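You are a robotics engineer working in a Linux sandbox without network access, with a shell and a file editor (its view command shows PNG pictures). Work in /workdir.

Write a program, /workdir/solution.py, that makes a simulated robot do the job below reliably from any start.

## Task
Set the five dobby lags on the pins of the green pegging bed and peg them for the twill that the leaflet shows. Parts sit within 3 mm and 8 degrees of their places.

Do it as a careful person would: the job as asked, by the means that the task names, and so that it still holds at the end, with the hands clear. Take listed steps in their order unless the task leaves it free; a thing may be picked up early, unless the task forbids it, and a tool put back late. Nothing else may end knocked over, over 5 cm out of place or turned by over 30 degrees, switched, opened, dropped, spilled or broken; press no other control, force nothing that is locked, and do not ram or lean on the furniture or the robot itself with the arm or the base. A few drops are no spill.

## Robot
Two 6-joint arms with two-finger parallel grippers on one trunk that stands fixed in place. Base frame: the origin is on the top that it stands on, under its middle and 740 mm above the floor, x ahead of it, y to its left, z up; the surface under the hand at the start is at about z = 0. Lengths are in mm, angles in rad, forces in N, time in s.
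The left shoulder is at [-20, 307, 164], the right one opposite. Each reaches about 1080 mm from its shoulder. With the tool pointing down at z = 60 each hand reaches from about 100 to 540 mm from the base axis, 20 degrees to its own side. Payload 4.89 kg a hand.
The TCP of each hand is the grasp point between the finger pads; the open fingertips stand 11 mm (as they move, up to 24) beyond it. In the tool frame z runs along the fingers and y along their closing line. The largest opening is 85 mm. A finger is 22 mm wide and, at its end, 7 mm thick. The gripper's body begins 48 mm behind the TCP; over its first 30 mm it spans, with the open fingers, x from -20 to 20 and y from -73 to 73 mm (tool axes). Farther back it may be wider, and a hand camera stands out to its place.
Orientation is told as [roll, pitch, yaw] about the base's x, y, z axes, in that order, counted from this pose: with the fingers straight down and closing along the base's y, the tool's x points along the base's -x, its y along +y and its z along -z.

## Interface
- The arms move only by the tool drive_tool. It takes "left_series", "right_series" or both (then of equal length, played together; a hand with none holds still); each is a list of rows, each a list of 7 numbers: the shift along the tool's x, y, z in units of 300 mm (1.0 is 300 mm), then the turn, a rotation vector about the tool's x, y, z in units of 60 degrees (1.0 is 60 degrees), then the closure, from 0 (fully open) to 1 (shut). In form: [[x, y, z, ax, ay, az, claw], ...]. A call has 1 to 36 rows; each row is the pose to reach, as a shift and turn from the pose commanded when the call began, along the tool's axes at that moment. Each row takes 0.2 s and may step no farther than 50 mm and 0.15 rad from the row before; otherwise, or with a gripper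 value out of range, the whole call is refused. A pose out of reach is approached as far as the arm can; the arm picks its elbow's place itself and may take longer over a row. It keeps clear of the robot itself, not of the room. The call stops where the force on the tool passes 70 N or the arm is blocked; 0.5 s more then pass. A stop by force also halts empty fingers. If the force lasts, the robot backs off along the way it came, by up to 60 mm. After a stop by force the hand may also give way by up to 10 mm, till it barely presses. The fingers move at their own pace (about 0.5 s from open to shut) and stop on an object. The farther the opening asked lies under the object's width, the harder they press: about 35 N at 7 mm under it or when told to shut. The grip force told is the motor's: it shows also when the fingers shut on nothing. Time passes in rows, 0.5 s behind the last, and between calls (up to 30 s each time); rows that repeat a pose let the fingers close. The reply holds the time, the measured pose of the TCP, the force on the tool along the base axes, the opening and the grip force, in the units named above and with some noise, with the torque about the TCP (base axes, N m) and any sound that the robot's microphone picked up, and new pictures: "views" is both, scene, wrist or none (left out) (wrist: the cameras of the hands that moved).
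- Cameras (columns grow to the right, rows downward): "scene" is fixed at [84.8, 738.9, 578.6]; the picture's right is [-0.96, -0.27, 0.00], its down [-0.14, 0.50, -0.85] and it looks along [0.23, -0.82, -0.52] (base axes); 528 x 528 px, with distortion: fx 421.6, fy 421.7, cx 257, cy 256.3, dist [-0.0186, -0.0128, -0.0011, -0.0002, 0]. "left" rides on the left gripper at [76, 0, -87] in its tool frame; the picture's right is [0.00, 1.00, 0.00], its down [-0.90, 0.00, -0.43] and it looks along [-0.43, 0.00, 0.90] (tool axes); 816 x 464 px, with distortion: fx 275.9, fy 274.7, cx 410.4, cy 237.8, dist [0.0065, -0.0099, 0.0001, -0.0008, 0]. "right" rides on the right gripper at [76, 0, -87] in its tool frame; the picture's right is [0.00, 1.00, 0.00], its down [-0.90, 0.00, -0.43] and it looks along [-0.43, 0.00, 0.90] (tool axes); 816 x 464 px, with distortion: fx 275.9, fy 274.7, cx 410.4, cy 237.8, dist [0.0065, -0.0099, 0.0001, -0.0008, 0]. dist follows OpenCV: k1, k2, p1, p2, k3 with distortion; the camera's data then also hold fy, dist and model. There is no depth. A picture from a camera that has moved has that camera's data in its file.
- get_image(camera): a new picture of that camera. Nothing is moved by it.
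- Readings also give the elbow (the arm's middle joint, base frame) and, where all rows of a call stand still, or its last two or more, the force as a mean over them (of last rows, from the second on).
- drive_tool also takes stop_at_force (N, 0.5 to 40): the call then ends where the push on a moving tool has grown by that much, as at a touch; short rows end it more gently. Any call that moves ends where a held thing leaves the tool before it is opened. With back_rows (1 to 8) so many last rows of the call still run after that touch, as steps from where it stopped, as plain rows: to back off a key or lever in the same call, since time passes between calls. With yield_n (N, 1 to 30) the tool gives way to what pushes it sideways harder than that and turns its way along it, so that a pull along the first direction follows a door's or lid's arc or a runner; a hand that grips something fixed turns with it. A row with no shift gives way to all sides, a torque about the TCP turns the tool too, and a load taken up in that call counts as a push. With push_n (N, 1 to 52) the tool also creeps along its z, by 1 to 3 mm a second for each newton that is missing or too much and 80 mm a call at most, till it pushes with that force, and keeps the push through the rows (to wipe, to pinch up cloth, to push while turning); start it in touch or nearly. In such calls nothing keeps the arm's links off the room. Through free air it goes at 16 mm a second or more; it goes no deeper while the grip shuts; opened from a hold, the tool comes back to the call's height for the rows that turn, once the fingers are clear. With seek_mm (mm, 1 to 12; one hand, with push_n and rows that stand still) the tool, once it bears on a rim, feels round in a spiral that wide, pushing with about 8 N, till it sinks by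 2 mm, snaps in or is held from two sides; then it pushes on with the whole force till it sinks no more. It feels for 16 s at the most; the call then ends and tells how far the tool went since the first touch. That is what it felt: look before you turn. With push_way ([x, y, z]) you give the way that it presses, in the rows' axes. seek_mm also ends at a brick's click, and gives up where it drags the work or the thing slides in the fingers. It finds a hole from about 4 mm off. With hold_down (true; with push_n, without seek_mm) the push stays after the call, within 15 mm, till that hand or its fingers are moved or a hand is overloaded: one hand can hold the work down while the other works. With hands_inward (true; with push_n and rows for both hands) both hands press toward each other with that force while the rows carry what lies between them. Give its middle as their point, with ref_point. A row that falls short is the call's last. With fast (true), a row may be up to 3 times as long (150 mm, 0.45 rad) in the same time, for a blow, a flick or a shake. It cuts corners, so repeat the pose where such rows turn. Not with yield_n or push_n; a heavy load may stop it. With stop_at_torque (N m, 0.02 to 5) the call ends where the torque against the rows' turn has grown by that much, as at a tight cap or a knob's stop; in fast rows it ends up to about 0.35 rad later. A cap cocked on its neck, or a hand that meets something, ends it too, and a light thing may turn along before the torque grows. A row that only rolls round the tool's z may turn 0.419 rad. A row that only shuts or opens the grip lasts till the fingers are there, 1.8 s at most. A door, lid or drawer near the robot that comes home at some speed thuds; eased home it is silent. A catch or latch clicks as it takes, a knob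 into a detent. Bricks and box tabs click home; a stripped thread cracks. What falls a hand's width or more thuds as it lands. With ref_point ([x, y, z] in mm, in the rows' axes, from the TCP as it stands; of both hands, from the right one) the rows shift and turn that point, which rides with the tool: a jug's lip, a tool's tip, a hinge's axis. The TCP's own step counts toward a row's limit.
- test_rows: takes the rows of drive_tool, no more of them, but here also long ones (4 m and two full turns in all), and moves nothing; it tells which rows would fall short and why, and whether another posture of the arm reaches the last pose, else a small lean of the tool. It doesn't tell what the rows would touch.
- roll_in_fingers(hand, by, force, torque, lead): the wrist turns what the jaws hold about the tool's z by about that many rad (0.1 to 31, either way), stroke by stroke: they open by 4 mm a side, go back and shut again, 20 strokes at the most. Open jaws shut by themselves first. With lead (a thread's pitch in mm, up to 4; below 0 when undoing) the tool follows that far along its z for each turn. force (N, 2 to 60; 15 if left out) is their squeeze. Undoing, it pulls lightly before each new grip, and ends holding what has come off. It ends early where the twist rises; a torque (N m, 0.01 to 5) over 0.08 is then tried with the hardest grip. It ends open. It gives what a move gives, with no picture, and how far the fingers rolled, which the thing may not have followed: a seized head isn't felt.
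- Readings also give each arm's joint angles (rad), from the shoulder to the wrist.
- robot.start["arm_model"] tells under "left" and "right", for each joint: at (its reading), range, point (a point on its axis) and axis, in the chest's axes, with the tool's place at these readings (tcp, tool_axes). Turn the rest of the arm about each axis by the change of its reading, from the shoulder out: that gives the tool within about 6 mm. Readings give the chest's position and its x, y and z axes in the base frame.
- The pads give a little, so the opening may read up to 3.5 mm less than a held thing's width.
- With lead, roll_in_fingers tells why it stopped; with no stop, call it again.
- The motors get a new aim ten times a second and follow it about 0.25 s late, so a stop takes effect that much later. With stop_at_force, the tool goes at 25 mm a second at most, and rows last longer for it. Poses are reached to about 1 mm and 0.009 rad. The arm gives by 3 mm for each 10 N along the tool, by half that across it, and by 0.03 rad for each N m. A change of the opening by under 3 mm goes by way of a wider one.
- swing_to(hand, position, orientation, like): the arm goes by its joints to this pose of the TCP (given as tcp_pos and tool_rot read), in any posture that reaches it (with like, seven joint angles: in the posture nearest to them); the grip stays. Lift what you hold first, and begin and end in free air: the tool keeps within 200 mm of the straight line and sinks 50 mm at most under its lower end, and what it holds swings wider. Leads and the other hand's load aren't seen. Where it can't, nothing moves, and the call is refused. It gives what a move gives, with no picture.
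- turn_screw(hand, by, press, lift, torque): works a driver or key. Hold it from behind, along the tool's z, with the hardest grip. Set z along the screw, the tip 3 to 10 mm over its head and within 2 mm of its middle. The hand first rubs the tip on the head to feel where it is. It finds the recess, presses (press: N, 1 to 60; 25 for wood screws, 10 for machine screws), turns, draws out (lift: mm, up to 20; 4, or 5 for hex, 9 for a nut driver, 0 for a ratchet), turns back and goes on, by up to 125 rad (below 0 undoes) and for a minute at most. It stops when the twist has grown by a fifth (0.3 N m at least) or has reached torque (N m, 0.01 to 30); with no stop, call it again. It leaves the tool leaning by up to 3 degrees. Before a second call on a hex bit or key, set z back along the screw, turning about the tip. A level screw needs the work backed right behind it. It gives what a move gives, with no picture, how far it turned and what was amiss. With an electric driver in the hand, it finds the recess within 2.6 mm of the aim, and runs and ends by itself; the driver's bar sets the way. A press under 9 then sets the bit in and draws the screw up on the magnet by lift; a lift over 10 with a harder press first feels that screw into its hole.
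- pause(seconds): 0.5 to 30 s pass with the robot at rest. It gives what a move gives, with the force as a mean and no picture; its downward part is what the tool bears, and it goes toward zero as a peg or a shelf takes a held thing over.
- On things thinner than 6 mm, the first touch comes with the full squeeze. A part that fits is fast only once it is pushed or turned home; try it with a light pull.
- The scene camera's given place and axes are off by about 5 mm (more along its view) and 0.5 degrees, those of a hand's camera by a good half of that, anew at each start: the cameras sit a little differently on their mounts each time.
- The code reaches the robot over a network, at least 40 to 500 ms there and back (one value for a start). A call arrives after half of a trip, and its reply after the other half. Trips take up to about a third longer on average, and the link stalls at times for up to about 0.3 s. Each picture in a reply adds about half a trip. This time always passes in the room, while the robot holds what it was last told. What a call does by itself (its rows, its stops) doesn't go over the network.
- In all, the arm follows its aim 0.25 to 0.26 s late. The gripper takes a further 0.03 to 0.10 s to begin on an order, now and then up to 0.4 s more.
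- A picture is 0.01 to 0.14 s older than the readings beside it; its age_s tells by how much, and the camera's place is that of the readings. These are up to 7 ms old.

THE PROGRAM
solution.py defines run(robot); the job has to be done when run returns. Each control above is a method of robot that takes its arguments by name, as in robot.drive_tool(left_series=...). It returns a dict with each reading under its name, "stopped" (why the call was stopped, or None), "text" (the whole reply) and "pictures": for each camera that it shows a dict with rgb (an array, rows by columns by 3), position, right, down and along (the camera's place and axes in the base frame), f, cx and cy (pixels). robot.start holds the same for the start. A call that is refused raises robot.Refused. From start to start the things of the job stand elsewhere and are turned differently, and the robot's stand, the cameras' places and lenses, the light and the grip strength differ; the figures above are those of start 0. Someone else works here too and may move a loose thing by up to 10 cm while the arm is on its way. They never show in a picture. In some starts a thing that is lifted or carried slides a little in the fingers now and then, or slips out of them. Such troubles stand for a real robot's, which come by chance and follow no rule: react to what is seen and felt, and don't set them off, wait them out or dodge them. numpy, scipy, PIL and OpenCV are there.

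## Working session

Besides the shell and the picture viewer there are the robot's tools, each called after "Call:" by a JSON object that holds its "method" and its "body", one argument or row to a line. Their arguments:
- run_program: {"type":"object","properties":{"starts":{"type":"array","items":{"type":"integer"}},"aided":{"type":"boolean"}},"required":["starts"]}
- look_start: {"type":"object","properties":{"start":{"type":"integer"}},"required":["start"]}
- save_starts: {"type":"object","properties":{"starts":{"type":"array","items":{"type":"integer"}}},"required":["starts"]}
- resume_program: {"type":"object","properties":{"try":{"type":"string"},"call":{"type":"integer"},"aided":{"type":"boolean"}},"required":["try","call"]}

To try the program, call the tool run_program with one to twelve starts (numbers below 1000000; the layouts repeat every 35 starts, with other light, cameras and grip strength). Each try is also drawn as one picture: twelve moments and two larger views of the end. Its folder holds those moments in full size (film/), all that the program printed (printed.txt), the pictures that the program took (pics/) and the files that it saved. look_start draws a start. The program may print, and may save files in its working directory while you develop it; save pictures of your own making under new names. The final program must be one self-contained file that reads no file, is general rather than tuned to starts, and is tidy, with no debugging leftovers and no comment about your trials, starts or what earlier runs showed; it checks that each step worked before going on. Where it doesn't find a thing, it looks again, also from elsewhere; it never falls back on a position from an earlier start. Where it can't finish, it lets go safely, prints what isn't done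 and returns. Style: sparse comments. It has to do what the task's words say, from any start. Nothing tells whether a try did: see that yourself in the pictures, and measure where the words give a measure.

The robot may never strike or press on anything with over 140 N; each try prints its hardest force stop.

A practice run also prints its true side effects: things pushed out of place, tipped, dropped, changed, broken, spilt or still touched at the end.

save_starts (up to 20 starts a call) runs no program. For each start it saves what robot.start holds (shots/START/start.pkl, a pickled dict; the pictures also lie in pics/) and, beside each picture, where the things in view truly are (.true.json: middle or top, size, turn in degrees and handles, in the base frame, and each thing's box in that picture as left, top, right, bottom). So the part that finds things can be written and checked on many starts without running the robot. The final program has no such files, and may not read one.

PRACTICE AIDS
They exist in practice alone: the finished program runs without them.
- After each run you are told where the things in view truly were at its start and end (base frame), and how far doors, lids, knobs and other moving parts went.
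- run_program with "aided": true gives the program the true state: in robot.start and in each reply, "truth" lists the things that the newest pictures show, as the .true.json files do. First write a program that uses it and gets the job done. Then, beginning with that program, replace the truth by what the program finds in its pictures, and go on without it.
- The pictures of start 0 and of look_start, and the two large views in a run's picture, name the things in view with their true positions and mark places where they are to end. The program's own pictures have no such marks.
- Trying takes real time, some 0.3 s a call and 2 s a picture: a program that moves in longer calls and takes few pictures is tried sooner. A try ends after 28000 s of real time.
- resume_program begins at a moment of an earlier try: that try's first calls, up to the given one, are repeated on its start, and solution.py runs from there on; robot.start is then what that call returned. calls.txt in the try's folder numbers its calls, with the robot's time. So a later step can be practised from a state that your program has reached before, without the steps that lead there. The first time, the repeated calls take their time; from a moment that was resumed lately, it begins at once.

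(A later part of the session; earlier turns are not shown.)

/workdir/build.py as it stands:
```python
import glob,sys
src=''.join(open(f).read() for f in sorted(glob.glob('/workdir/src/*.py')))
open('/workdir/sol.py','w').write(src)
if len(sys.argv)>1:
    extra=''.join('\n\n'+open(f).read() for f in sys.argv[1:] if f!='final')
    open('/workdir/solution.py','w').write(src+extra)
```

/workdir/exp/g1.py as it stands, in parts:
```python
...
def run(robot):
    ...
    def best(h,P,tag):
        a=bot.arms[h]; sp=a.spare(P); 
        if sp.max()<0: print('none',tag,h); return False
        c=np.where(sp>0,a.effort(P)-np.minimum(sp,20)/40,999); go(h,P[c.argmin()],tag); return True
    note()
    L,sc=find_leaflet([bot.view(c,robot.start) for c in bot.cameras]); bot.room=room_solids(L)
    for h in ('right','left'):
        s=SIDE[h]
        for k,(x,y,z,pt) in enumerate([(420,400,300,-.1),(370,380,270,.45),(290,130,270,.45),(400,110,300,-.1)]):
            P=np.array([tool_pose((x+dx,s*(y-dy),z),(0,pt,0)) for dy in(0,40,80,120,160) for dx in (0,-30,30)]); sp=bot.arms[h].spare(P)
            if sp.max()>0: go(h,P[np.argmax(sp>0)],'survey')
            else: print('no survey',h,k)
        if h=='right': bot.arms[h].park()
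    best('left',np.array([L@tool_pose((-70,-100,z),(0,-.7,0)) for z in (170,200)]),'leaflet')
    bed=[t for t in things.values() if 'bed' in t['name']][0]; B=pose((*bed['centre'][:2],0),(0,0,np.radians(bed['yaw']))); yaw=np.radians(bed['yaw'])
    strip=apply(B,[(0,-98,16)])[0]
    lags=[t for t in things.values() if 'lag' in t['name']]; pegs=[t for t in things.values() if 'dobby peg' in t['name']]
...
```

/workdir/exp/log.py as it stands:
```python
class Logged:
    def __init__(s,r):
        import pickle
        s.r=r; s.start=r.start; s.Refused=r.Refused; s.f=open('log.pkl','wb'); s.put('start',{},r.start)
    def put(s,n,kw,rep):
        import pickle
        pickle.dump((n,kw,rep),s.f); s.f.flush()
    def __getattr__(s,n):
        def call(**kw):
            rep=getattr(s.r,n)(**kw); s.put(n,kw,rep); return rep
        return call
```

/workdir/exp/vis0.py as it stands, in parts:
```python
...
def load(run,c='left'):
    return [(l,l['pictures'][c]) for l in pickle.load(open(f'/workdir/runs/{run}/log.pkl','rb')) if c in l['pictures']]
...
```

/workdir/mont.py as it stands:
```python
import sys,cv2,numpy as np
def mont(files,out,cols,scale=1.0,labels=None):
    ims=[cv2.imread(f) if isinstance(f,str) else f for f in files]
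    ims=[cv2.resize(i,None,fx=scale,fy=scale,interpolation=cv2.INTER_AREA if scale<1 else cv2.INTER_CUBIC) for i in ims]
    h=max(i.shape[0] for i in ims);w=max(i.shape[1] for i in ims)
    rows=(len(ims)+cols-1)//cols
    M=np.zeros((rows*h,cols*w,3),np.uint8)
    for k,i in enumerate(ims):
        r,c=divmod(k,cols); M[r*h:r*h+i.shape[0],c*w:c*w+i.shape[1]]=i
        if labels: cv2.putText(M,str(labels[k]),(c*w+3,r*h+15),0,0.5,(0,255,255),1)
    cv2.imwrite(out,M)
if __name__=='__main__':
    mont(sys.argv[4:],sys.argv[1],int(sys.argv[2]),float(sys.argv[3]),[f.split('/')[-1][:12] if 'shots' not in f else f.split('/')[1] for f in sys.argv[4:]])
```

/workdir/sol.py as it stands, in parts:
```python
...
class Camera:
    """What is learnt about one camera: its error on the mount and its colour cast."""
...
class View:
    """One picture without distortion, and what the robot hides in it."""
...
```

Call:
{"method": "run_program", "body": {
  "starts": [1,8,25],
  "aided": true
}}

```text
start 1: the program ran to its end; ended at 116 s after 43 calls; force stops 0; side effects: none; picture: runs/009_start1/film.png
truly, at the start (base frame, mm): pegging bed middle [237.0, -134.0, 16.0], turned -180.0 degrees; wooden lag middle [180.0, 216.0, 13.0], turned 52.0 degrees; wooden lag middle [305.0, 228.0, 17.0], turned -101.0 degrees; wooden lag middle [347.0, 155.0, 17.0], turned -100.0 degrees; wooden lag middle [400.0, 145.0, 17.0], turned -100.0 degrees; wooden lag middle [481.0, 169.0, 17.0], turned -90.0 degrees; blue dobby peg middle [494.0, -195.0, 16.0], turned 103.0 degrees; blue dobby peg middle [234.0, -412.0, 16.0], turned 165.0 degrees; blue dobby peg middle [171.0, -381.0, 16.0], turned -139.0 degrees; red dobby peg middle [368.0, -509.0, 16.0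], turned -82.0 degrees; blue dobby peg middle [363.0, -343.0, 15.0], turned 64.0 degrees; blue dobby peg middle [302.0, -485.0, 25.0], turned 42.0 degrees; blue dobby peg middle [408.0, -288.0, 16.0], turned -57.0 degrees; red dobby peg middle [564.0, -363.0, 16.0], turned -174.0 degrees; blue dobby peg middle [451.0, -257.0, 16.0], turned 42.0 degrees; blue dobby peg middle [310.0, -515.0, 16.0], turned 12.0 degrees
truly, at the end (base frame, mm): pegging bed middle [237.0, -134.0, 16.0], turned -180.0 degrees; wooden lag middle [180.0, 216.0, 13.0], turned 52.0 degrees; wooden lag middle [305.0, 228.0, 17.0], turned -101.0 degrees; wooden lag middle [347.0, 155.0, 17.0], turned -100.0 degrees; wooden lag middle [400.0, 145.0, 17.0], turned -100.0 degrees; wooden lag middle [481.0, 169.0, 17.0], turned -90.0 degrees; blue dobby peg middle [494.0, -195.0, 16.0], turned 103.0 degrees; red dobby peg middle [368.0, -509.0, 16.0], turned -82.0 degrees; blue dobby peg middle [363.0, -343.0, 15.0], turned 64.0 degrees; blue dobby peg middle [302.0, -485.0, 25.0], turned 42.0 degrees; blue dobby peg middle [408.0, -288.0, 16.0], turned -57.0 degrees; red dobby peg middle [564.0, -363.0, 16.0], turned -174.0 degrees; blue dobby peg middle [451.0, -257.0, 16.0], turned 42.0 degrees; blue dobby peg middle [310.0, -515.0, 16.0], turned 12.0 degrees; peg rack middle [365.0, -400.0, 12.0], turned -90.0 degrees
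5 12 115.6

start 8: the program ran to its end; ended at 109 s after 40 calls; force stops 0; side effects: none; picture: runs/009_start8/film.png
truly, at the start (base frame, mm): pegging bed middle [345.0, 124.0, 16.0], turned -87.0 degrees; wooden lag middle [308.0, 464.0, 17.0], turned 92.0 degrees; wooden lag middle [173.0, 405.0, 8.0], turned 90.0 degrees; wooden lag middle [374.0, 459.0, 17.0], turned -87.0 degrees; wooden lag middle [428.0, 462.0, 17.0], turned -87.0 degrees; wooden lag middle [511.0, 538.0, 16.0], turned -70.0 degrees; blue dobby peg middle [380.0, -243.0, 25.0], turned 7.0 degrees; blue dobby peg middle [458.0, -38.0, 16.0], turned 165.0 degrees; blue dobby peg middle [533.0, -162.0, 6.0], turned -91.0 degrees; blue dobby peg middle [497.0, 70.0, 16.0], turned -96.0 degrees; red dobby peg middle [446.0, -297.0, 16.0], turned 98.0 degrees; blue dobby peg middle [186.0, -32.0, 16.0], turned 19.0 degrees; blue dobby peg middle [353.0, -67.0, 25.0], turned 35.0 degrees; blue dobby peg middle [290.0, -56.0, 16.0], turned 128.0 degrees; blue dobby peg middle [191.0, 113.0, 16.0], turned 43.0 degrees; red dobby peg middle [416.0, -249.0, 16.0], turned 83.0 degrees
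truly, at the end (base frame, mm): pegging bed middle [345.0, 124.0, 16.0], turned -87.0 degrees; wooden lag middle [308.0, 464.0, 17.0], turned 92.0 degrees; wooden lag middle [173.0, 405.0, 8.0], turned 90.0 degrees; wooden lag middle [374.0, 459.0, 17.0], turned -87.0 degrees; wooden lag middle [428.0, 462.0, 17.0], turned -87.0 degrees; wooden lag middle [511.0, 538.0, 16.0], turned -70.0 degrees; blue dobby peg middle [380.0, -243.0, 25.0], turned 7.0 degrees; blue dobby peg middle [458.0, -38.0, 16.0], turned 165.0 degrees; blue dobby peg middle [533.0, -162.0, 6.0], turned -91.0 degrees; blue dobby peg middle [497.0, 70.0, 16.0], turned -96.0 degrees; red dobby peg middle [446.0, -297.0, 16.0], turned 98.0 degrees; blue dobby peg middle [186.0, -32.0, 16.0], turned 19.0 degrees; blue dobby peg middle [353.0, -67.0, 25.0], turned 35.0 degrees; blue dobby peg middle [290.0, -56.0, 16.0], turned 128.0 degrees; blue dobby peg middle [191.0, 113.0, 16.0], turned 43.0 degrees; red dobby peg middle [416.0, -249.0, 16.0], turned 83.0 degrees
5 10 108.8

start 25: the program ran to its end; ended at 117 s after 43 calls; force stops 0; side effects: none; picture: runs/009_start25/film.png
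truly, at the start (base frame, mm): pegging bed middle [245.0, 90.0, 16.0], turned -90.0 degrees; wooden lag middle [31.0, 210.0, 8.0], turned -79.0 degrees; wooden lag middle [401.0, 445.0, 17.0], turned 89.0 degrees; wooden lag middle [303.0, 395.0, 17.0], turned -99.0 degrees; wooden lag middle [209.0, 375.0, 17.0], turned -88.0 degrees; blue dobby peg middle [73.0, -191.0, 16.0], turned 21.0 degrees; blue dobby peg middle [153.0, -304.0, 25.0], turned -31.0 degrees; blue dobby peg middle [96.0, -38.0, 16.0], turned 177.0 degrees; red dobby peg middle [343.0, -56.0, 16.0], turned -28.0 degrees; blue dobby peg middle [131.0, -136.0, 25.0], turned -87.0 degrees; blue dobby peg middle [171.0, -117.0, 16.0], turned -18.0 degrees; blue dobby peg middle [75.0, -216.0, 16.0], turned 80.0 degrees; blue dobby peg middle [250.0, -138.0, 25.0], turned 60.0 degrees; red dobby peg middle [422.0, -238.0, 16.0], turned -72.0 degrees; blue dobby peg middle [365.0, -218.0, 25.0], turned -110.0 degrees; blue dobby peg middle [212.0, -324.0, 16.0], turned -167.0 degrees
truly, at the end (base frame, mm): pegging bed middle [245.0, 90.0, 16.0], turned -90.0 degrees; wooden lag middle [162.0, 397.0, 17.0], turned -90.0 degrees; wooden lag middle [31.0, 210.0, 8.0], turned -79.0 degrees; wooden lag middle [401.0, 445.0, 17.0], turned 89.0 degrees; wooden lag middle [303.0, 395.0, 17.0], turned -99.0 degrees; wooden lag middle [209.0, 375.0, 17.0], turned -88.0 degrees; blue dobby peg middle [73.0, -191.0, 16.0], turned 21.0 degrees; blue dobby peg middle [153.0, -304.0, 25.0], turned -31.0 degrees; blue dobby peg middle [96.0, -38.0, 16.0], turned 177.0 degrees; red dobby peg middle [343.0, -56.0, 16.0], turned -28.0 degrees; blue dobby peg middle [131.0, -136.0, 25.0], turned -87.0 degrees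; blue dobby peg middle [171.0, -117.0, 16.0], turned -18.0 degrees; blue dobby peg middle [75.0, -216.0, 16.0], turned 80.0 degrees; blue dobby peg middle [250.0, -138.0, 25.0], turned 60.0 degrees; red dobby peg middle [422.0, -238.0, 16.0], turned -72.0 degrees; blue dobby peg middle [365.0, -218.0, 25.0], turned -110.0 degrees
none ('close', {'name': 'blue dobby peg', 'centre': [75.0, -216.0, 16.0], 'size': [13.0, 13.0, 31.0], 'yaw': 80.0, 'tilt': 180, 'foot_top_z': [0.0, 31.0]}) right
none ('close', {'name': 'blue dobby peg', 'centre': [75.0, -216.0, 16.0], 'size': [13.0, 13.0, 31.0], 'yaw': 80.0, 'tilt': 180, 'foot_top_z': [0.0, 31.0]}) right
5 12 117.1
```

```bash
cd /workdir; cat > data.py <<'E'
import pickle,glob,sys
sys.path.insert(0,'/workdir')
from sol import *
from mont import mont
def log(run):
    f=open(f'{run}/log.pkl','rb'); out=[]
    while True:
        try: out.append(pickle.load(f))
        except EOFError: return out
def gathered(): return sorted([r for r in glob.glob('/workdir/runs/0[01]*_start*') if r.split('/')[-1][:3] in ('009','010','011')],key=lambda r:int(r.split('start')[-1]))
class D:
    def __init__(s,run):
        s.n=int(run.split('start')[-1]); L=log(run); s.cams={n:Camera() for n in('left','right','scene')}; s.reply=L[0][2]
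        s.start=[View(c,L[0][2],s.cams[c]) for c in('scene','left','right')]; s.survey=[];s.calib=[];s.leaf=[];s.close=[]
        for k,(n,kw,rep) in enumerate(L):
            if n=='tag':
                r=L[k-1][2]; h=list(r['pictures'])[0]; v=View(h,r,s.cams[h])
                if rep=='survey': s.survey.append(v)
                elif rep=='calib': s.calib.append(v)
                elif rep=='leaflet': s.leaf.append(v)
                elif s.close and s.close[-1][0]==rep[1]: s.close[-1][1].append(v)
                else: s.close.append((rep[1],[v]))
            if n=='things': s.things=rep
        s.bed=[t for t in s.things if 'bed' in t['name']][0]; s.rack=[t for t in s.things if 'rack' in t['name']]
        s.lags=[t for t in s.things if 'wooden' in t['name']]; s.pegs=[t for t in s.things if 'dobby peg' in t['name']]
def bgr(v): return np.ascontiguousarray(np.clip(v,0,255).astype(np.uint8)[...,::-1])
E
python3 - <<'E'
from data import *
d=D('runs/009_start1'); mont([bgr(v.raw) for v in d.survey+d.leaf+d.calib[:3]],'tmp/m.png',3,.75); print({t['name'] for t in d.things}); print([t for t in d.things if 'board' in t['name'] or 'rack' in t['name']], [t for t in d.pegs if t['tilt']])
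E
```

```text
{'blue dobby peg', 'pegging bed', 'red dobby peg', 'peg rack', 'lag board', 'peg plan leaflet', 'wooden lag'}
[{'name': 'lag board', 'centre': [347.0, 155.0, 5.0], 'size': [240.0, 270.0, 9.0], 'yaw': -100.0, 'tilt': 0, 'foot_top_z': [0.0, 9.0]}, {'name': 'peg rack', 'centre': [365.0, -400.0, 12.0], 'size': [190.0, 250.0, 24.0], 'yaw': -90.0, 'tilt': 0, 'foot_top_z': [0.0, 24.0]}] [{'name': 'blue dobby peg', 'centre': [363.0, -343.0, 15.0], 'size': [13.0, 13.0, 31.0], 'yaw': 64.0, 'tilt': 90, 'foot_top_z': [7.0, 23.0]}]
```

View /workdir/tmp/m.png

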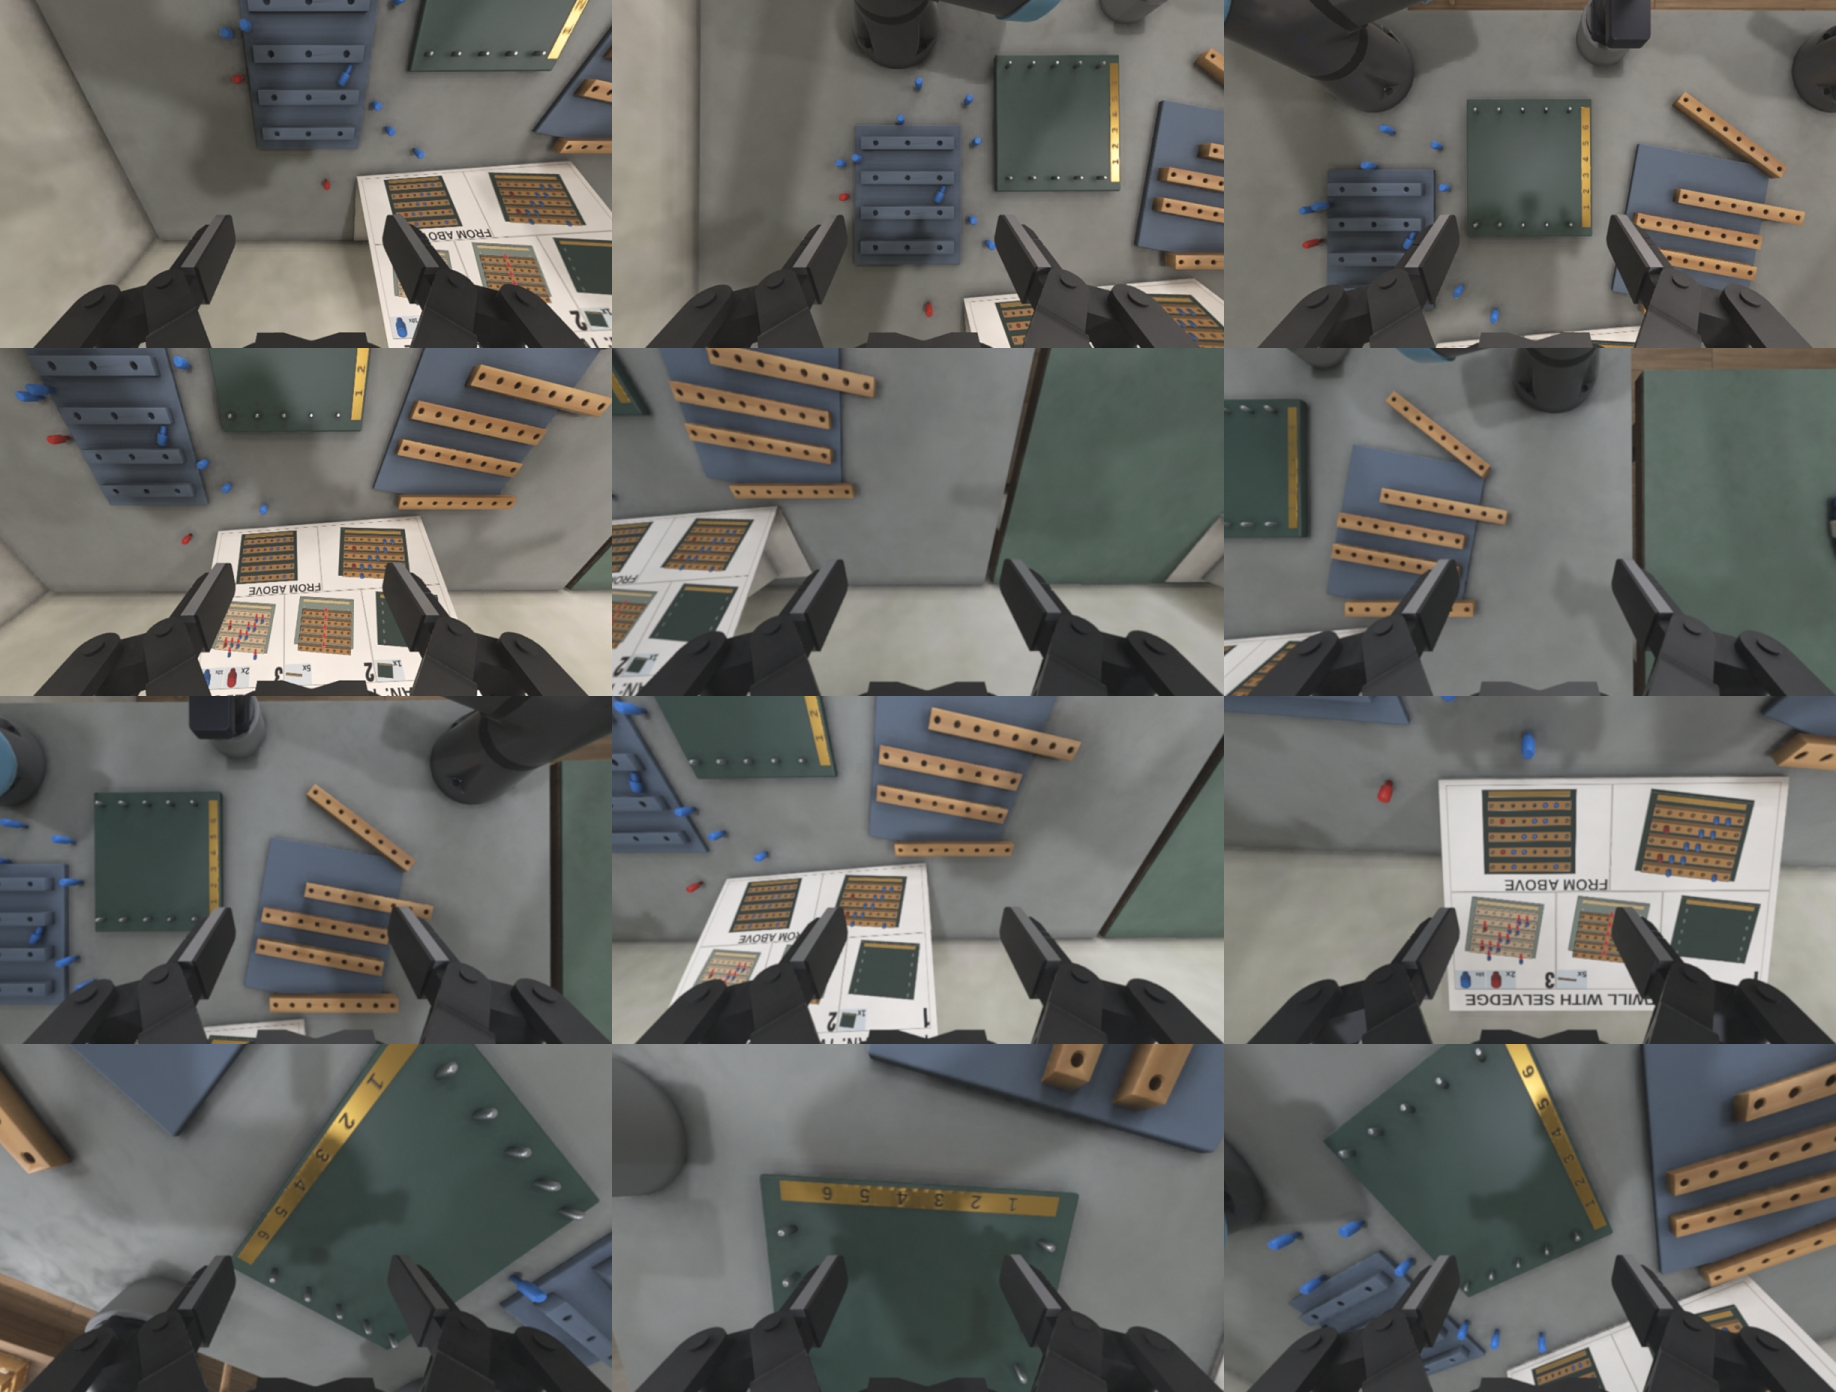

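```bash
cd /workdir; sed -i 's/\[(420,400,300,-.1),(370,380,270,.45),(290,130,270,.45),(400,110,300,-.1)\]/[(470,400,280,.15),(370,380,250,.45),(270,130,250,.45),(430,110,270,.1)]/' exp/g1.py; python3 build.py exp/log.py exp/g1.py
```

```text
(no output)
```

Call:
{"method": "run_program", "body": {
  "starts": [0,5,6,11,12,18,19,28,30,34],
  "aided": true
}}

```text
start 0: the program ran to its end; ended at 109 s after 39 calls; force stops 0; side effects: none; picture: runs/010_start0/film.png
truly, at the start (base frame, mm): pegging bed middle [340.0, -125.0, 16.0], turned -90.0 degrees; wooden lag middle [156.0, -38.0, 8.0], turned 88.0 degrees; wooden lag middle [313.0, 194.0, 17.0], turned -86.0 degrees; wooden lag middle [390.0, 177.0, 17.0], turned 88.0 degrees; wooden lag middle [185.0, 188.0, 14.0], turned 154.0 degrees; wooden lag middle [548.0, 273.0, 14.0], turned -169.0 degrees; blue dobby peg middle [163.0, -256.0, 16.0], turned -2.0 degrees; blue dobby peg middle [436.0, -523.0, 6.0], turned -179.0 degrees; blue dobby peg middle [208.0, -437.0, 16.0], turned 78.0 degrees; blue dobby peg middle [506.0, -351.0, 16.0], turned -53.0 degrees; red dobby peg middle [212.0, -370.0, 16.0], turned -112.0 degrees; blue dobby peg middle [167.0, -181.0, 16.0], turned -78.0 degrees; blue dobby peg middle [385.0, -307.0, 25.0], turned 82.0 degrees; blue dobby peg middle [462.0, -547.0, 16.0], turned 16.0 degrees; blue dobby peg middle [398.0, -512.0, 16.0], turned -32.0 degrees; red dobby peg middle [503.0, -458.0, 16.0], turned 157.0 degrees
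truly, at the end (base frame, mm): pegging bed middle [340.0, -125.0, 16.0], turned -90.0 degrees; wooden lag middle [313.0, 194.0, 17.0], turned -86.0 degrees; wooden lag middle [390.0, 177.0, 17.0], turned 88.0 degrees; wooden lag middle [185.0, 188.0, 14.0], turned 154.0 degrees; wooden lag middle [548.0, 273.0, 14.0], turned -169.0 degrees; blue dobby peg middle [436.0, -523.0, 6.0], turned -179.0 degrees; blue dobby peg middle [506.0, -351.0, 16.0], turned -53.0 degrees; blue dobby peg middle [385.0, -307.0, 25.0], turned 82.0 degrees; blue dobby peg middle [462.0, -547.0, 16.0], turned 16.0 degrees; blue dobby peg middle [398.0, -512.0, 16.0], turned -32.0 degrees; red dobby peg middle [503.0, -458.0, 16.0], turned 157.0 degrees; blue dobby peg middle [412.0, -269.0, 6.0], turned 176.0 degrees; blue dobby peg middle [477.0, -160.0, 16.0], turned 95.0 degrees; peg rack middle [365.0, -400.0, 12.0], turned -90.0 degrees
5 10 109.0

start 5: the program ran to its end; ended at 113 s after 40 calls; force stops 0; side effects: none; picture: runs/010_start5/film.png
truly, at the start (base frame, mm): pegging bed middle [168.0, -152.0, 16.0], turned -90.0 degrees; wooden lag middle [175.0, 197.0, 13.0], turned 38.0 degrees; wooden lag middle [181.0, 27.0, 8.0], turned 178.0 degrees; wooden lag middle [375.0, 198.0, 17.0], turned -91.0 degrees; wooden lag middle [319.0, 241.0, 17.0], turned -98.0 degrees; wooden lag middle [671.0, 230.0, 8.0], turned -76.0 degrees; blue dobby peg middle [372.0, -428.0, 15.0], turned -172.0 degrees; blue dobby peg middle [353.0, -541.0, 16.0], turned -113.0 degrees; blue dobby peg middle [236.0, -498.0, 16.0], turned -157.0 degrees; red dobby peg middle [424.0, -425.0, 15.0], turned -89.0 degrees; blue dobby peg middle [501.0, -345.0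, 16.0], turned -31.0 degrees; blue dobby peg middle [554.0, -437.0, 16.0], turned -156.0 degrees; blue dobby peg middle [492.0, -542.0, 16.0], turned -158.0 degrees; blue dobby peg middle [290.0, -514.0, 16.0], turned 80.0 degrees; red dobby peg middle [486.0, -84.0, 16.0], turned -71.0 degrees; blue dobby peg middle [545.0, -389.0, 16.0], turned 12.0 degrees
truly, at the end (base frame, mm): pegging bed middle [168.0, -152.0, 16.0], turned -90.0 degrees; wooden lag middle [175.0, 197.0, 13.0], turned 38.0 degrees; wooden lag middle [181.0, 27.0, 8.0], turned 178.0 degrees; wooden lag middle [375.0, 198.0, 17.0], turned -91.0 degrees; wooden lag middle [319.0, 241.0, 17.0], turned -98.0 degrees; wooden lag middle [671.0, 230.0, 8.0], turned -76.0 degrees; blue dobby peg middle [372.0, -428.0, 15.0], turned -172.0 degrees; blue dobby peg middle [353.0, -541.0, 16.0], turned -113.0 degrees; red dobby peg middle [424.0, -425.0, 15.0], turned -89.0 degrees; blue dobby peg middle [501.0, -345.0, 16.0], turned -31.0 degrees; blue dobby peg middle [554.0, -437.0, 16.0], turned -156.0 degrees; blue dobby peg middle [492.0, -542.0, 16.0], turned -158.0 degrees; blue dobby peg middle [290.0, -514.0, 16.0], turned 80.0 degrees; red dobby peg middle [486.0, -84.0, 16.0], turned -71.0 degrees; blue dobby peg middle [545.0, -389.0, 16.0], turned 12.0 degrees; blue dobby peg middle [428.0, -379.0, 25.0], turned 24.0 degrees
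calib left no way for the left hand [  38. -176.   96.] 
calib left no way for the left hand [  72. -187.   80.] 
calib left no way for the left hand [  99. -202.  156.] 
5 11 113.1

start 6: the program ran to its end; ended at 107 s after 42 calls; force stops 0; side effects: none; picture: runs/010_start6/film.png
truly, at the start (base frame, mm): pegging bed middle [326.0, -34.0, 16.0], turned -94.0 degrees; wooden lag middle [289.0, 279.0, 17.0], turned -92.0 degrees; wooden lag middle [343.0, 277.0, 17.0], turned -92.0 degrees; wooden lag middle [397.0, 275.0, 17.0], turned -92.0 degrees; wooden lag middle [451.0, 273.0, 17.0], turned -92.0 degrees; blue dobby peg middle [246.0, -438.0, 16.0], turned 178.0 degrees; blue dobby peg middle [164.0, -291.0, 16.0], turned 4.0 degrees; blue dobby peg middle [225.0, -215.0, 16.0], turned 161.0 degrees; blue dobby peg middle [409.0, -449.0, 16.0], turned 175.0 degrees; red dobby peg middle [266.0, -418.0, 6.0], turned -3.0 degrees; blue dobby peg middle [216.0, -394.0, 16.0], turned -153.0 degrees; blue dobby peg middle [325.0, -427.0, 6.0], turned 19.0 degrees; blue dobby peg middle [494.0, -226.0, 16.0], turned 85.0 degrees; blue dobby peg middle [232.0, -184.0, 16.0], turned 91.0 degrees; red dobby peg middle [479.0, -142.0, 16.0], turned -179.0 degrees; blue dobby peg middle [301.0, -230.0, 15.0], turned -11.0 degrees
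truly, at the end (base frame, mm): pegging bed middle [326.0, -34.0, 16.0], turned -94.0 degrees; wooden lag middle [195.0, 306.0, 15.0], turned 76.0 degrees; wooden lag middle [289.0, 279.0, 17.0], turned -92.0 degrees; wooden lag middle [343.0, 277.0, 17.0], turned -92.0 degrees; wooden lag middle [397.0, 275.0, 17.0], turned -92.0 degrees; wooden lag middle [451.0, 273.0, 17.0], turned -92.0 degrees; blue dobby peg middle [246.0, -438.0, 16.0], turned 178.0 degrees; blue dobby peg middle [164.0, -291.0, 16.0], turned 4.0 degrees; blue dobby peg middle [225.0, -215.0, 16.0], turned 161.0 degrees; blue dobby peg middle [409.0, -449.0, 16.0], turned 175.0 degrees; red dobby peg middle [266.0, -418.0, 6.0], turned -3.0 degrees; blue dobby peg middle [216.0, -394.0, 16.0], turned -153.0 degrees; blue dobby peg middle [325.0, -427.0, 6.0], turned 19.0 degrees; blue dobby peg middle [494.0, -226.0, 16.0], turned 85.0 degrees; blue dobby peg middle [232.0, -184.0, 16.0], turned 91.0 degrees; red dobby peg middle [479.0, -142.0, 16.0], turned -179.0 degrees
5 11 107.3

start 11: the program ran to its end; ended at 127 s after 41 calls; force stops 0; side effects: none; picture: runs/010_start11/film.png
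truly, at the start (base frame, mm): pegging bed middle [339.0, -18.0, 16.0], turned -177.0 degrees; wooden lag middle [220.0, 257.0, 13.0], turned -90.0 degrees; wooden lag middle [86.0, 218.0, 8.0], turned 120.0 degrees; wooden lag middle [365.0, 280.0, 17.0], turned -90.0 degrees; wooden lag middle [419.0, 280.0, 17.0], turned -90.0 degrees; wooden lag middle [525.0, 381.0, 8.0], turned 107.0 degrees; blue dobby peg middle [511.0, -217.0, 16.0], turned -62.0 degrees; blue dobby peg middle [497.0, -354.0, 16.0], turned -103.0 degrees; blue dobby peg middle [523.0, -396.0, 16.0], turned 8.0 degrees; blue dobby peg middle [169.0, -137.0, 16.0], turned 81.0 degrees; red dobby peg middle [220.0, -158.0, 16.0], turned 115.0 degrees; blue dobby peg middle [230.0, -369.0, 16.0], turned 178.0 degrees; blue dobby peg middle [510.0, -85.0, 16.0], turned -152.0 degrees; blue dobby peg middle [167.0, -180.0, 16.0], turned 71.0 degrees; blue dobby peg middle [294.0, -388.0, 25.0], turned -76.0 degrees; red dobby peg middle [226.0, -195.0, 16.0], turned -11.0 degrees
truly, at the end (base frame, mm): pegging bed middle [339.0, -18.0, 16.0], turned -177.0 degrees; wooden lag middle [220.0, 257.0, 13.0], turned -90.0 degrees; wooden lag middle [86.0, 218.0, 8.0], turned 120.0 degrees; wooden lag middle [365.0, 280.0, 17.0], turned -90.0 degrees; wooden lag middle [419.0, 280.0, 17.0], turned -90.0 degrees; wooden lag middle [525.0, 381.0, 8.0], turned 107.0 degrees; blue dobby peg middle [511.0, -217.0, 16.0], turned -62.0 degrees; blue dobby peg middle [497.0, -354.0, 16.0], turned -103.0 degrees; blue dobby peg middle [523.0, -396.0, 16.0], turned 8.0 degrees; blue dobby peg middle [169.0, -137.0, 16.0], turned 81.0 degrees; red dobby peg middle [220.0, -158.0, 16.0], turned 115.0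 degrees; blue dobby peg middle [230.0, -369.0, 16.0], turned 178.0 degrees; blue dobby peg middle [510.0, -85.0, 16.0], turned -152.0 degrees; blue dobby peg middle [167.0, -180.0, 16.0], turned 71.0 degrees; blue dobby peg middle [294.0, -388.0, 25.0], turned -76.0 degrees; red dobby peg middle [226.0, -195.0, 16.0], turned -11.0 degrees
5 10 126.9

start 12: the program ran to its end; ended at 102 s after 39 calls; force stops 0; side effects: none; picture: runs/010_start12/film.png
truly, at the start (base frame, mm): pegging bed middle [377.0, -11.0, 16.0], turned 5.0 degrees; wooden lag middle [214.0, 351.0, 15.0], turned -136.0 degrees; wooden lag middle [111.0, -46.0, 8.0], turned -105.0 degrees; wooden lag middle [344.0, 376.0, 17.0], turned -103.0 degrees; wooden lag middle [412.0, 288.0, 17.0], turned -96.0 degrees; wooden lag middle [494.0, 347.0, 17.0], turned 70.0 degrees; blue dobby peg middle [362.0, -355.0, 15.0], turned -105.0 degrees; blue dobby peg middle [359.0, -305.0, 25.0], turned -58.0 degrees; blue dobby peg middle [275.0, -400.0, 11.0], turned -178.0 degrees; blue dobby peg middle [275.0, -207.0, 25.0], turned 66.0 degrees; red dobby peg middle [528.0, -395.0, 16.0], turned 134.0 degrees; blue dobby peg middle [217.0, -210.0, 16.0], turned 1.0 degrees; blue dobby peg middle [215.0, -258.0, 16.0], turned 0.0 degrees; blue dobby peg middle [513.0, -330.0, 16.0], turned -94.0 degrees; blue dobby peg middle [215.0, -136.0, 16.0], turned -70.0 degrees; red dobby peg middle [329.0, -433.0, 16.0], turned -177.0 degrees
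truly, at the end (base frame, mm): pegging bed middle [377.0, -11.0, 16.0], turned 5.0 degrees; wooden lag middle [214.0, 351.0, 15.0], turned -136.0 degrees; wooden lag middle [111.0, -46.0, 8.0], turned -105.0 degrees; wooden lag middle [344.0, 376.0, 17.0], turned -103.0 degrees; wooden lag middle [412.0, 288.0, 17.0], turned -96.0 degrees; wooden lag middle [494.0, 347.0, 17.0], turned 70.0 degrees; blue dobby peg middle [362.0, -355.0, 15.0], turned -105.0 degrees; blue dobby peg middle [359.0, -305.0, 25.0], turned -58.0 degrees; blue dobby peg middle [275.0, -400.0, 11.0], turned -178.0 degrees; blue dobby peg middle [275.0, -207.0, 25.0], turned 66.0 degrees; red dobby peg middle [528.0, -395.0, 16.0], turned 134.0 degrees; blue dobby peg middle [217.0, -210.0, 16.0], turned 1.0 degrees; blue dobby peg middle [215.0, -258.0, 16.0], turned 0.0 degrees; blue dobby peg middle [513.0, -330.0, 16.0], turned -94.0 degrees; blue dobby peg middle [215.0, -136.0, 16.0], turned -70.0 degrees; red dobby peg middle [329.0, -433.0, 16.0], turned -177.0 degrees
5 10 102.2

start 18: the program ran to its end; ended at 113 s after 39 calls; force stops 0; side effects: none; picture: runs/010_start18/film.png
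truly, at the start (base frame, mm): pegging bed middle [374.0, -98.0, 16.0], turned -96.0 degrees; wooden lag middle [124.0, -40.0, 8.0], turned -81.0 degrees; wooden lag middle [212.0, 220.0, 16.0], turned 9.0 degrees; wooden lag middle [366.0, 182.0, 17.0], turned -89.0 degrees; wooden lag middle [420.0, 182.0, 17.0], turned -89.0 degrees; wooden lag middle [480.0, 273.0, 17.0], turned -92.0 degrees; blue dobby peg middle [520.0, -335.0, 6.0], turned 109.0 degrees; blue dobby peg middle [496.0, -517.0, 16.0], turned -25.0 degrees; blue dobby peg middle [197.0, -90.0, 16.0], turned 7.0 degrees; red dobby peg middle [202.0, -442.0, 16.0], turned -162.0 degrees; blue dobby peg middle [376.0, -300.0, 11.0], turned -169.0 degrees; blue dobby peg middle [477.0, -453.0, 25.0], turned -79.0 degrees; blue dobby peg middle [514.0, -363.0, 16.0], turned 2.0 degrees; blue dobby peg middle [246.0, -403.0, 25.0], turned -1.0 degrees; red dobby peg middle [456.0, -275.0, 16.0], turned -70.0 degrees; peg plan leaflet middle [624.0, -108.0, 133.0], turned -91.0 degrees
truly, at the end (base frame, mm): pegging bed middle [374.0, -98.0, 16.0], turned -96.0 degrees; wooden lag middle [124.0, -40.0, 8.0], turned -81.0 degrees; wooden lag middle [212.0, 220.0, 16.0], turned 9.0 degrees; wooden lag middle [366.0, 182.0, 17.0], turned -89.0 degrees; wooden lag middle [420.0, 182.0, 17.0], turned -89.0 degrees; wooden lag middle [480.0, 273.0, 17.0], turned -92.0 degrees; blue dobby peg middle [520.0, -335.0, 6.0], turned 109.0 degrees; blue dobby peg middle [227.0, -331.0, 16.0], turned 35.0 degrees; blue dobby peg middle [496.0, -517.0, 16.0], turned -25.0 degrees; blue dobby peg middle [197.0, -90.0, 16.0], turned 7.0 degrees; blue dobby peg middle [376.0, -300.0, 11.0], turned -169.0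 degrees; blue dobby peg middle [477.0, -453.0, 25.0], turned -79.0 degrees; blue dobby peg middle [514.0, -363.0, 16.0], turned 2.0 degrees; red dobby peg middle [456.0, -275.0, 16.0], turned -70.0 degrees; blue dobby peg middle [162.0, -296.0, 16.0], turned -155.0 degrees; blue dobby peg middle [163.0, -343.0, 16.0], turned -125.0 degrees
5 10 112.9

start 19: the program ran to its end; ended at 99 s after 39 calls; force stops 0; side effects: none; picture: runs/010_start19/film.png
truly, at the start (base frame, mm): pegging bed middle [312.0, -84.0, 16.0], turned 0.0 degrees; wooden lag middle [251.0, 175.0, 17.0], turned -88.0 degrees; wooden lag middle [103.0, 202.0, 8.0], turned 96.0 degrees; wooden lag middle [358.0, 180.0, 17.0], turned -88.0 degrees; wooden lag middle [417.0, 251.0, 17.0], turned 91.0 degrees; wooden lag middle [479.0, 119.0, 17.0], turned -94.0 degrees; blue dobby peg middle [372.0, -455.0, 15.0], turned -74.0 degrees; blue dobby peg middle [183.0, -305.0, 16.0], turned -81.0 degrees; blue dobby peg middle [426.0, -407.0, 15.0], turned 34.0 degrees; blue dobby peg middle [462.0, -479.0, 11.0], turned 14.0 degrees; red dobby peg middle [257.0, -505.0, 16.0], turned 178.0 degrees; blue dobby peg middle [536.0, -371.0, 16.0], turned -88.0 degrees; blue dobby peg middle [425.0, -526.0, 16.0], turned 38.0 degrees; blue dobby peg middle [372.0, -545.0, 16.0], turned 56.0 degrees; blue dobby peg middle [497.0, -385.0, 16.0], turned -60.0 degrees; blue dobby peg middle [369.0, -376.0, 25.0], turned -170.0 degrees
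truly, at the end (base frame, mm): pegging bed middle [312.0, -84.0, 16.0], turned 0.0 degrees; wooden lag middle [251.0, 175.0, 17.0], turned -88.0 degrees; wooden lag middle [103.0, 202.0, 8.0], turned 96.0 degrees; wooden lag middle [358.0, 180.0, 17.0], turned -88.0 degrees; wooden lag middle [417.0, 251.0, 17.0], turned 91.0 degrees; wooden lag middle [479.0, 119.0, 17.0], turned -94.0 degrees; blue dobby peg middle [372.0, -455.0, 15.0], turned -74.0 degrees; blue dobby peg middle [183.0, -305.0, 16.0], turned -81.0 degrees; blue dobby peg middle [426.0, -407.0, 15.0], turned 34.0 degrees; blue dobby peg middle [462.0, -479.0, 11.0], turned 14.0 degrees; red dobby peg middle [257.0, -505.0, 16.0], turned 178.0 degrees; blue dobby peg middle [536.0, -371.0, 16.0], turned -88.0 degrees; blue dobby peg middle [146.0, -359.0, 6.0], turned 93.0 degrees; blue dobby peg middle [425.0, -526.0, 16.0], turned 38.0 degrees; blue dobby peg middle [372.0, -545.0, 16.0], turned 56.0 degrees; red dobby peg middle [195.0, -405.0, 16.0], turned 156.0 degrees
5 12 99.5

start 28: the program ran to its end; ended at 115 s after 39 calls; force stops 0; side effects: none; picture: runs/010_start28/film.png
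truly, at the start (base frame, mm): pegging bed middle [345.0, -98.0, 16.0], turned -90.0 degrees; wooden lag middle [150.0, 210.0, 13.0], turned 42.0 degrees; wooden lag middle [289.0, 230.0, 17.0], turned -97.0 degrees; wooden lag middle [197.0, 70.0, 17.0], turned 5.0 degrees; wooden lag middle [366.0, 215.0, 17.0], turned -88.0 degrees; wooden lag middle [598.0, 264.0, 8.0], turned 74.0 degrees; blue dobby peg middle [371.0, -508.0, 16.0], turned 147.0 degrees; blue dobby peg middle [212.0, -247.0, 16.0], turned 54.0 degrees; blue dobby peg middle [489.0, -100.0, 16.0], turned 135.0 degrees; blue dobby peg middle [193.0, -193.0, 16.0], turned -4.0 degrees; red dobby peg middle [312.0, -408.0, 25.0], turned 147.0 degrees; blue dobby peg middle [232.0, -471.0, 16.0], turned -176.0 degrees; blue dobby peg middle [515.0, -328.0, 16.0], turned 109.0 degrees; blue dobby peg middle [213.0, -293.0, 16.0], turned 129.0 degrees; blue dobby peg middle [198.0, -463.0, 16.0], turned -34.0 degrees; red dobby peg middle [466.0, -516.0, 16.0], turned 96.0 degrees
truly, at the end (base frame, mm): pegging bed middle [345.0, -98.0, 16.0], turned -90.0 degrees; wooden lag middle [150.0, 210.0, 13.0], turned 42.0 degrees; wooden lag middle [289.0, 230.0, 17.0], turned -97.0 degrees; wooden lag middle [197.0, 70.0, 17.0], turned 5.0 degrees; wooden lag middle [366.0, 215.0, 17.0], turned -88.0 degrees; wooden lag middle [598.0, 264.0, 8.0], turned 74.0 degrees; blue dobby peg middle [371.0, -508.0, 16.0], turned 147.0 degrees; blue dobby peg middle [212.0, -247.0, 16.0], turned 54.0 degrees; blue dobby peg middle [489.0, -100.0, 16.0], turned 135.0 degrees; blue dobby peg middle [193.0, -193.0, 16.0], turned -4.0 degrees; red dobby peg middle [312.0, -408.0, 25.0], turned 147.0 degrees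; blue dobby peg middle [515.0, -328.0, 16.0], turned 109.0 degrees; blue dobby peg middle [213.0, -293.0, 16.0], turned 129.0 degrees; red dobby peg middle [466.0, -516.0, 16.0], turned 96.0 degrees; blue dobby peg middle [559.0, -345.0, 16.0], turned -6.0 degrees; peg rack middle [365.0, -400.0, 12.0], turned -90.0 degrees
5 10 114.9

start 30: the program ran to its end; ended at 116 s after 42 calls; force stops 0; side effects: none; picture: runs/010_start30/film.png
truly, at the start (base frame, mm): pegging bed middle [245.0, -10.0, 16.0], turned -90.0 degrees; wooden lag middle [160.0, 287.0, 17.0], turned -87.0 degrees; wooden lag middle [214.0, 290.0, 17.0], turned -87.0 degrees; wooden lag middle [267.0, 293.0, 17.0], turned -87.0 degrees; wooden lag middle [342.0, 261.0, 17.0], turned 108.0 degrees; wooden lag middle [47.0, 232.0, 8.0], turned -91.0 degrees; blue dobby peg middle [292.0, -185.0, 16.0], turned -49.0 degrees; blue dobby peg middle [411.0, -389.0, 16.0], turned -26.0 degrees; blue dobby peg middle [384.0, -112.0, 16.0], turned 129.0 degrees; blue dobby peg middle [403.0, -163.0, 16.0], turned 104.0 degrees; blue dobby peg middle [345.0, -451.0, 16.0], turned -94.0 degrees; blue dobby peg middle [472.0, -245.0, 16.0], turned -91.0 degrees; peg plan leaflet middle [533.0, -8.0, 133.0], turned -93.0 degrees; peg rack middle [265.0, -300.0, 12.0], turned -90.0 degrees
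truly, at the end (base frame, mm): pegging bed middle [245.0, -10.0, 16.0], turned -90.0 degrees; wooden lag middle [160.0, 287.0, 17.0], turned -87.0 degrees; wooden lag middle [214.0, 290.0, 17.0], turned -87.0 degrees; wooden lag middle [267.0, 293.0, 17.0], turned -87.0 degrees; wooden lag middle [342.0, 261.0, 17.0], turned 108.0 degrees; wooden lag middle [47.0, 232.0, 8.0], turned -91.0 degrees; blue dobby peg middle [292.0, -185.0, 16.0], turned -49.0 degrees; blue dobby peg middle [411.0, -389.0, 16.0], turned -26.0 degrees; blue dobby peg middle [384.0, -112.0, 16.0], turned 129.0 degrees; blue dobby peg middle [403.0, -163.0, 16.0], turned 104.0 degrees; blue dobby peg middle [345.0, -451.0, 16.0], turned -94.0 degrees; blue dobby peg middle [472.0, -245.0, 16.0], turned -91.0 degrees
6 12 115.5

start 34: the program ran to its end; ended at 117 s after 42 calls; force stops 0; side effects: none; picture: runs/010_start34/film.png
truly, at the start (base frame, mm): pegging bed middle [298.0, 170.0, 16.0], turned -1.0 degrees; wooden lag middle [215.0, 478.0, 15.0], turned 99.0 degrees; wooden lag middle [306.0, 443.0, 17.0], turned -93.0 degrees; wooden lag middle [360.0, 439.0, 17.0], turned -93.0 degrees; wooden lag middle [413.0, 436.0, 17.0], turned -93.0 degrees; wooden lag middle [461.0, 483.0, 17.0], turned -94.0 degrees; blue dobby peg middle [497.0, 179.0, 16.0], turned 61.0 degrees; blue dobby peg middle [365.0, -44.0, 25.0], turned -101.0 degrees; blue dobby peg middle [483.0, -4.0, 16.0], turned -77.0 degrees; red dobby peg middle [490.0, -260.0, 16.0], turned -145.0 degrees; blue dobby peg middle [333.0, 35.0, 16.0], turned -62.0 degrees; blue dobby peg middle [212.0, -197.0, 16.0], turned 61.0 degrees; blue dobby peg middle [480.0, -190.0,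 16.0], turned -158.0 degrees; blue dobby peg middle [492.0, -44.0, 16.0], turned 178.0 degrees; blue dobby peg middle [225.0, -276.0, 16.0], turned 124.0 degrees; blue dobby peg middle [330.0, -71.0, 25.0], turned 145.0 degrees
truly, at the end (base frame, mm): pegging bed middle [298.0, 170.0, 16.0], turned -1.0 degrees; wooden lag middle [215.0, 478.0, 15.0], turned 99.0 degrees; wooden lag middle [306.0, 443.0, 17.0], turned -93.0 degrees; wooden lag middle [360.0, 439.0, 17.0], turned -93.0 degrees; wooden lag middle [413.0, 436.0, 17.0], turned -93.0 degrees; wooden lag middle [461.0, 483.0, 17.0], turned -94.0 degrees; blue dobby peg middle [497.0, 179.0, 16.0], turned 61.0 degrees; blue dobby peg middle [365.0, -44.0, 25.0], turned -101.0 degrees; blue dobby peg middle [200.0, 30.0, 16.0], turned -134.0 degrees; blue dobby peg middle [483.0, -4.0, 16.0], turned -77.0 degrees; red dobby peg middle [490.0, -260.0, 16.0], turned -145.0 degrees; blue dobby peg middle [333.0, 35.0, 16.0], turned -62.0 degrees; blue dobby peg middle [212.0, -197.0, 16.0], turned 61.0 degrees; blue dobby peg middle [480.0, -190.0, 16.0], turned -158.0 degrees; blue dobby peg middle [492.0, -44.0, 16.0], turned 178.0 degrees; red dobby peg middle [251.0, -234.0, 25.0], turned -40.0 degrees
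5 12 117.1
```

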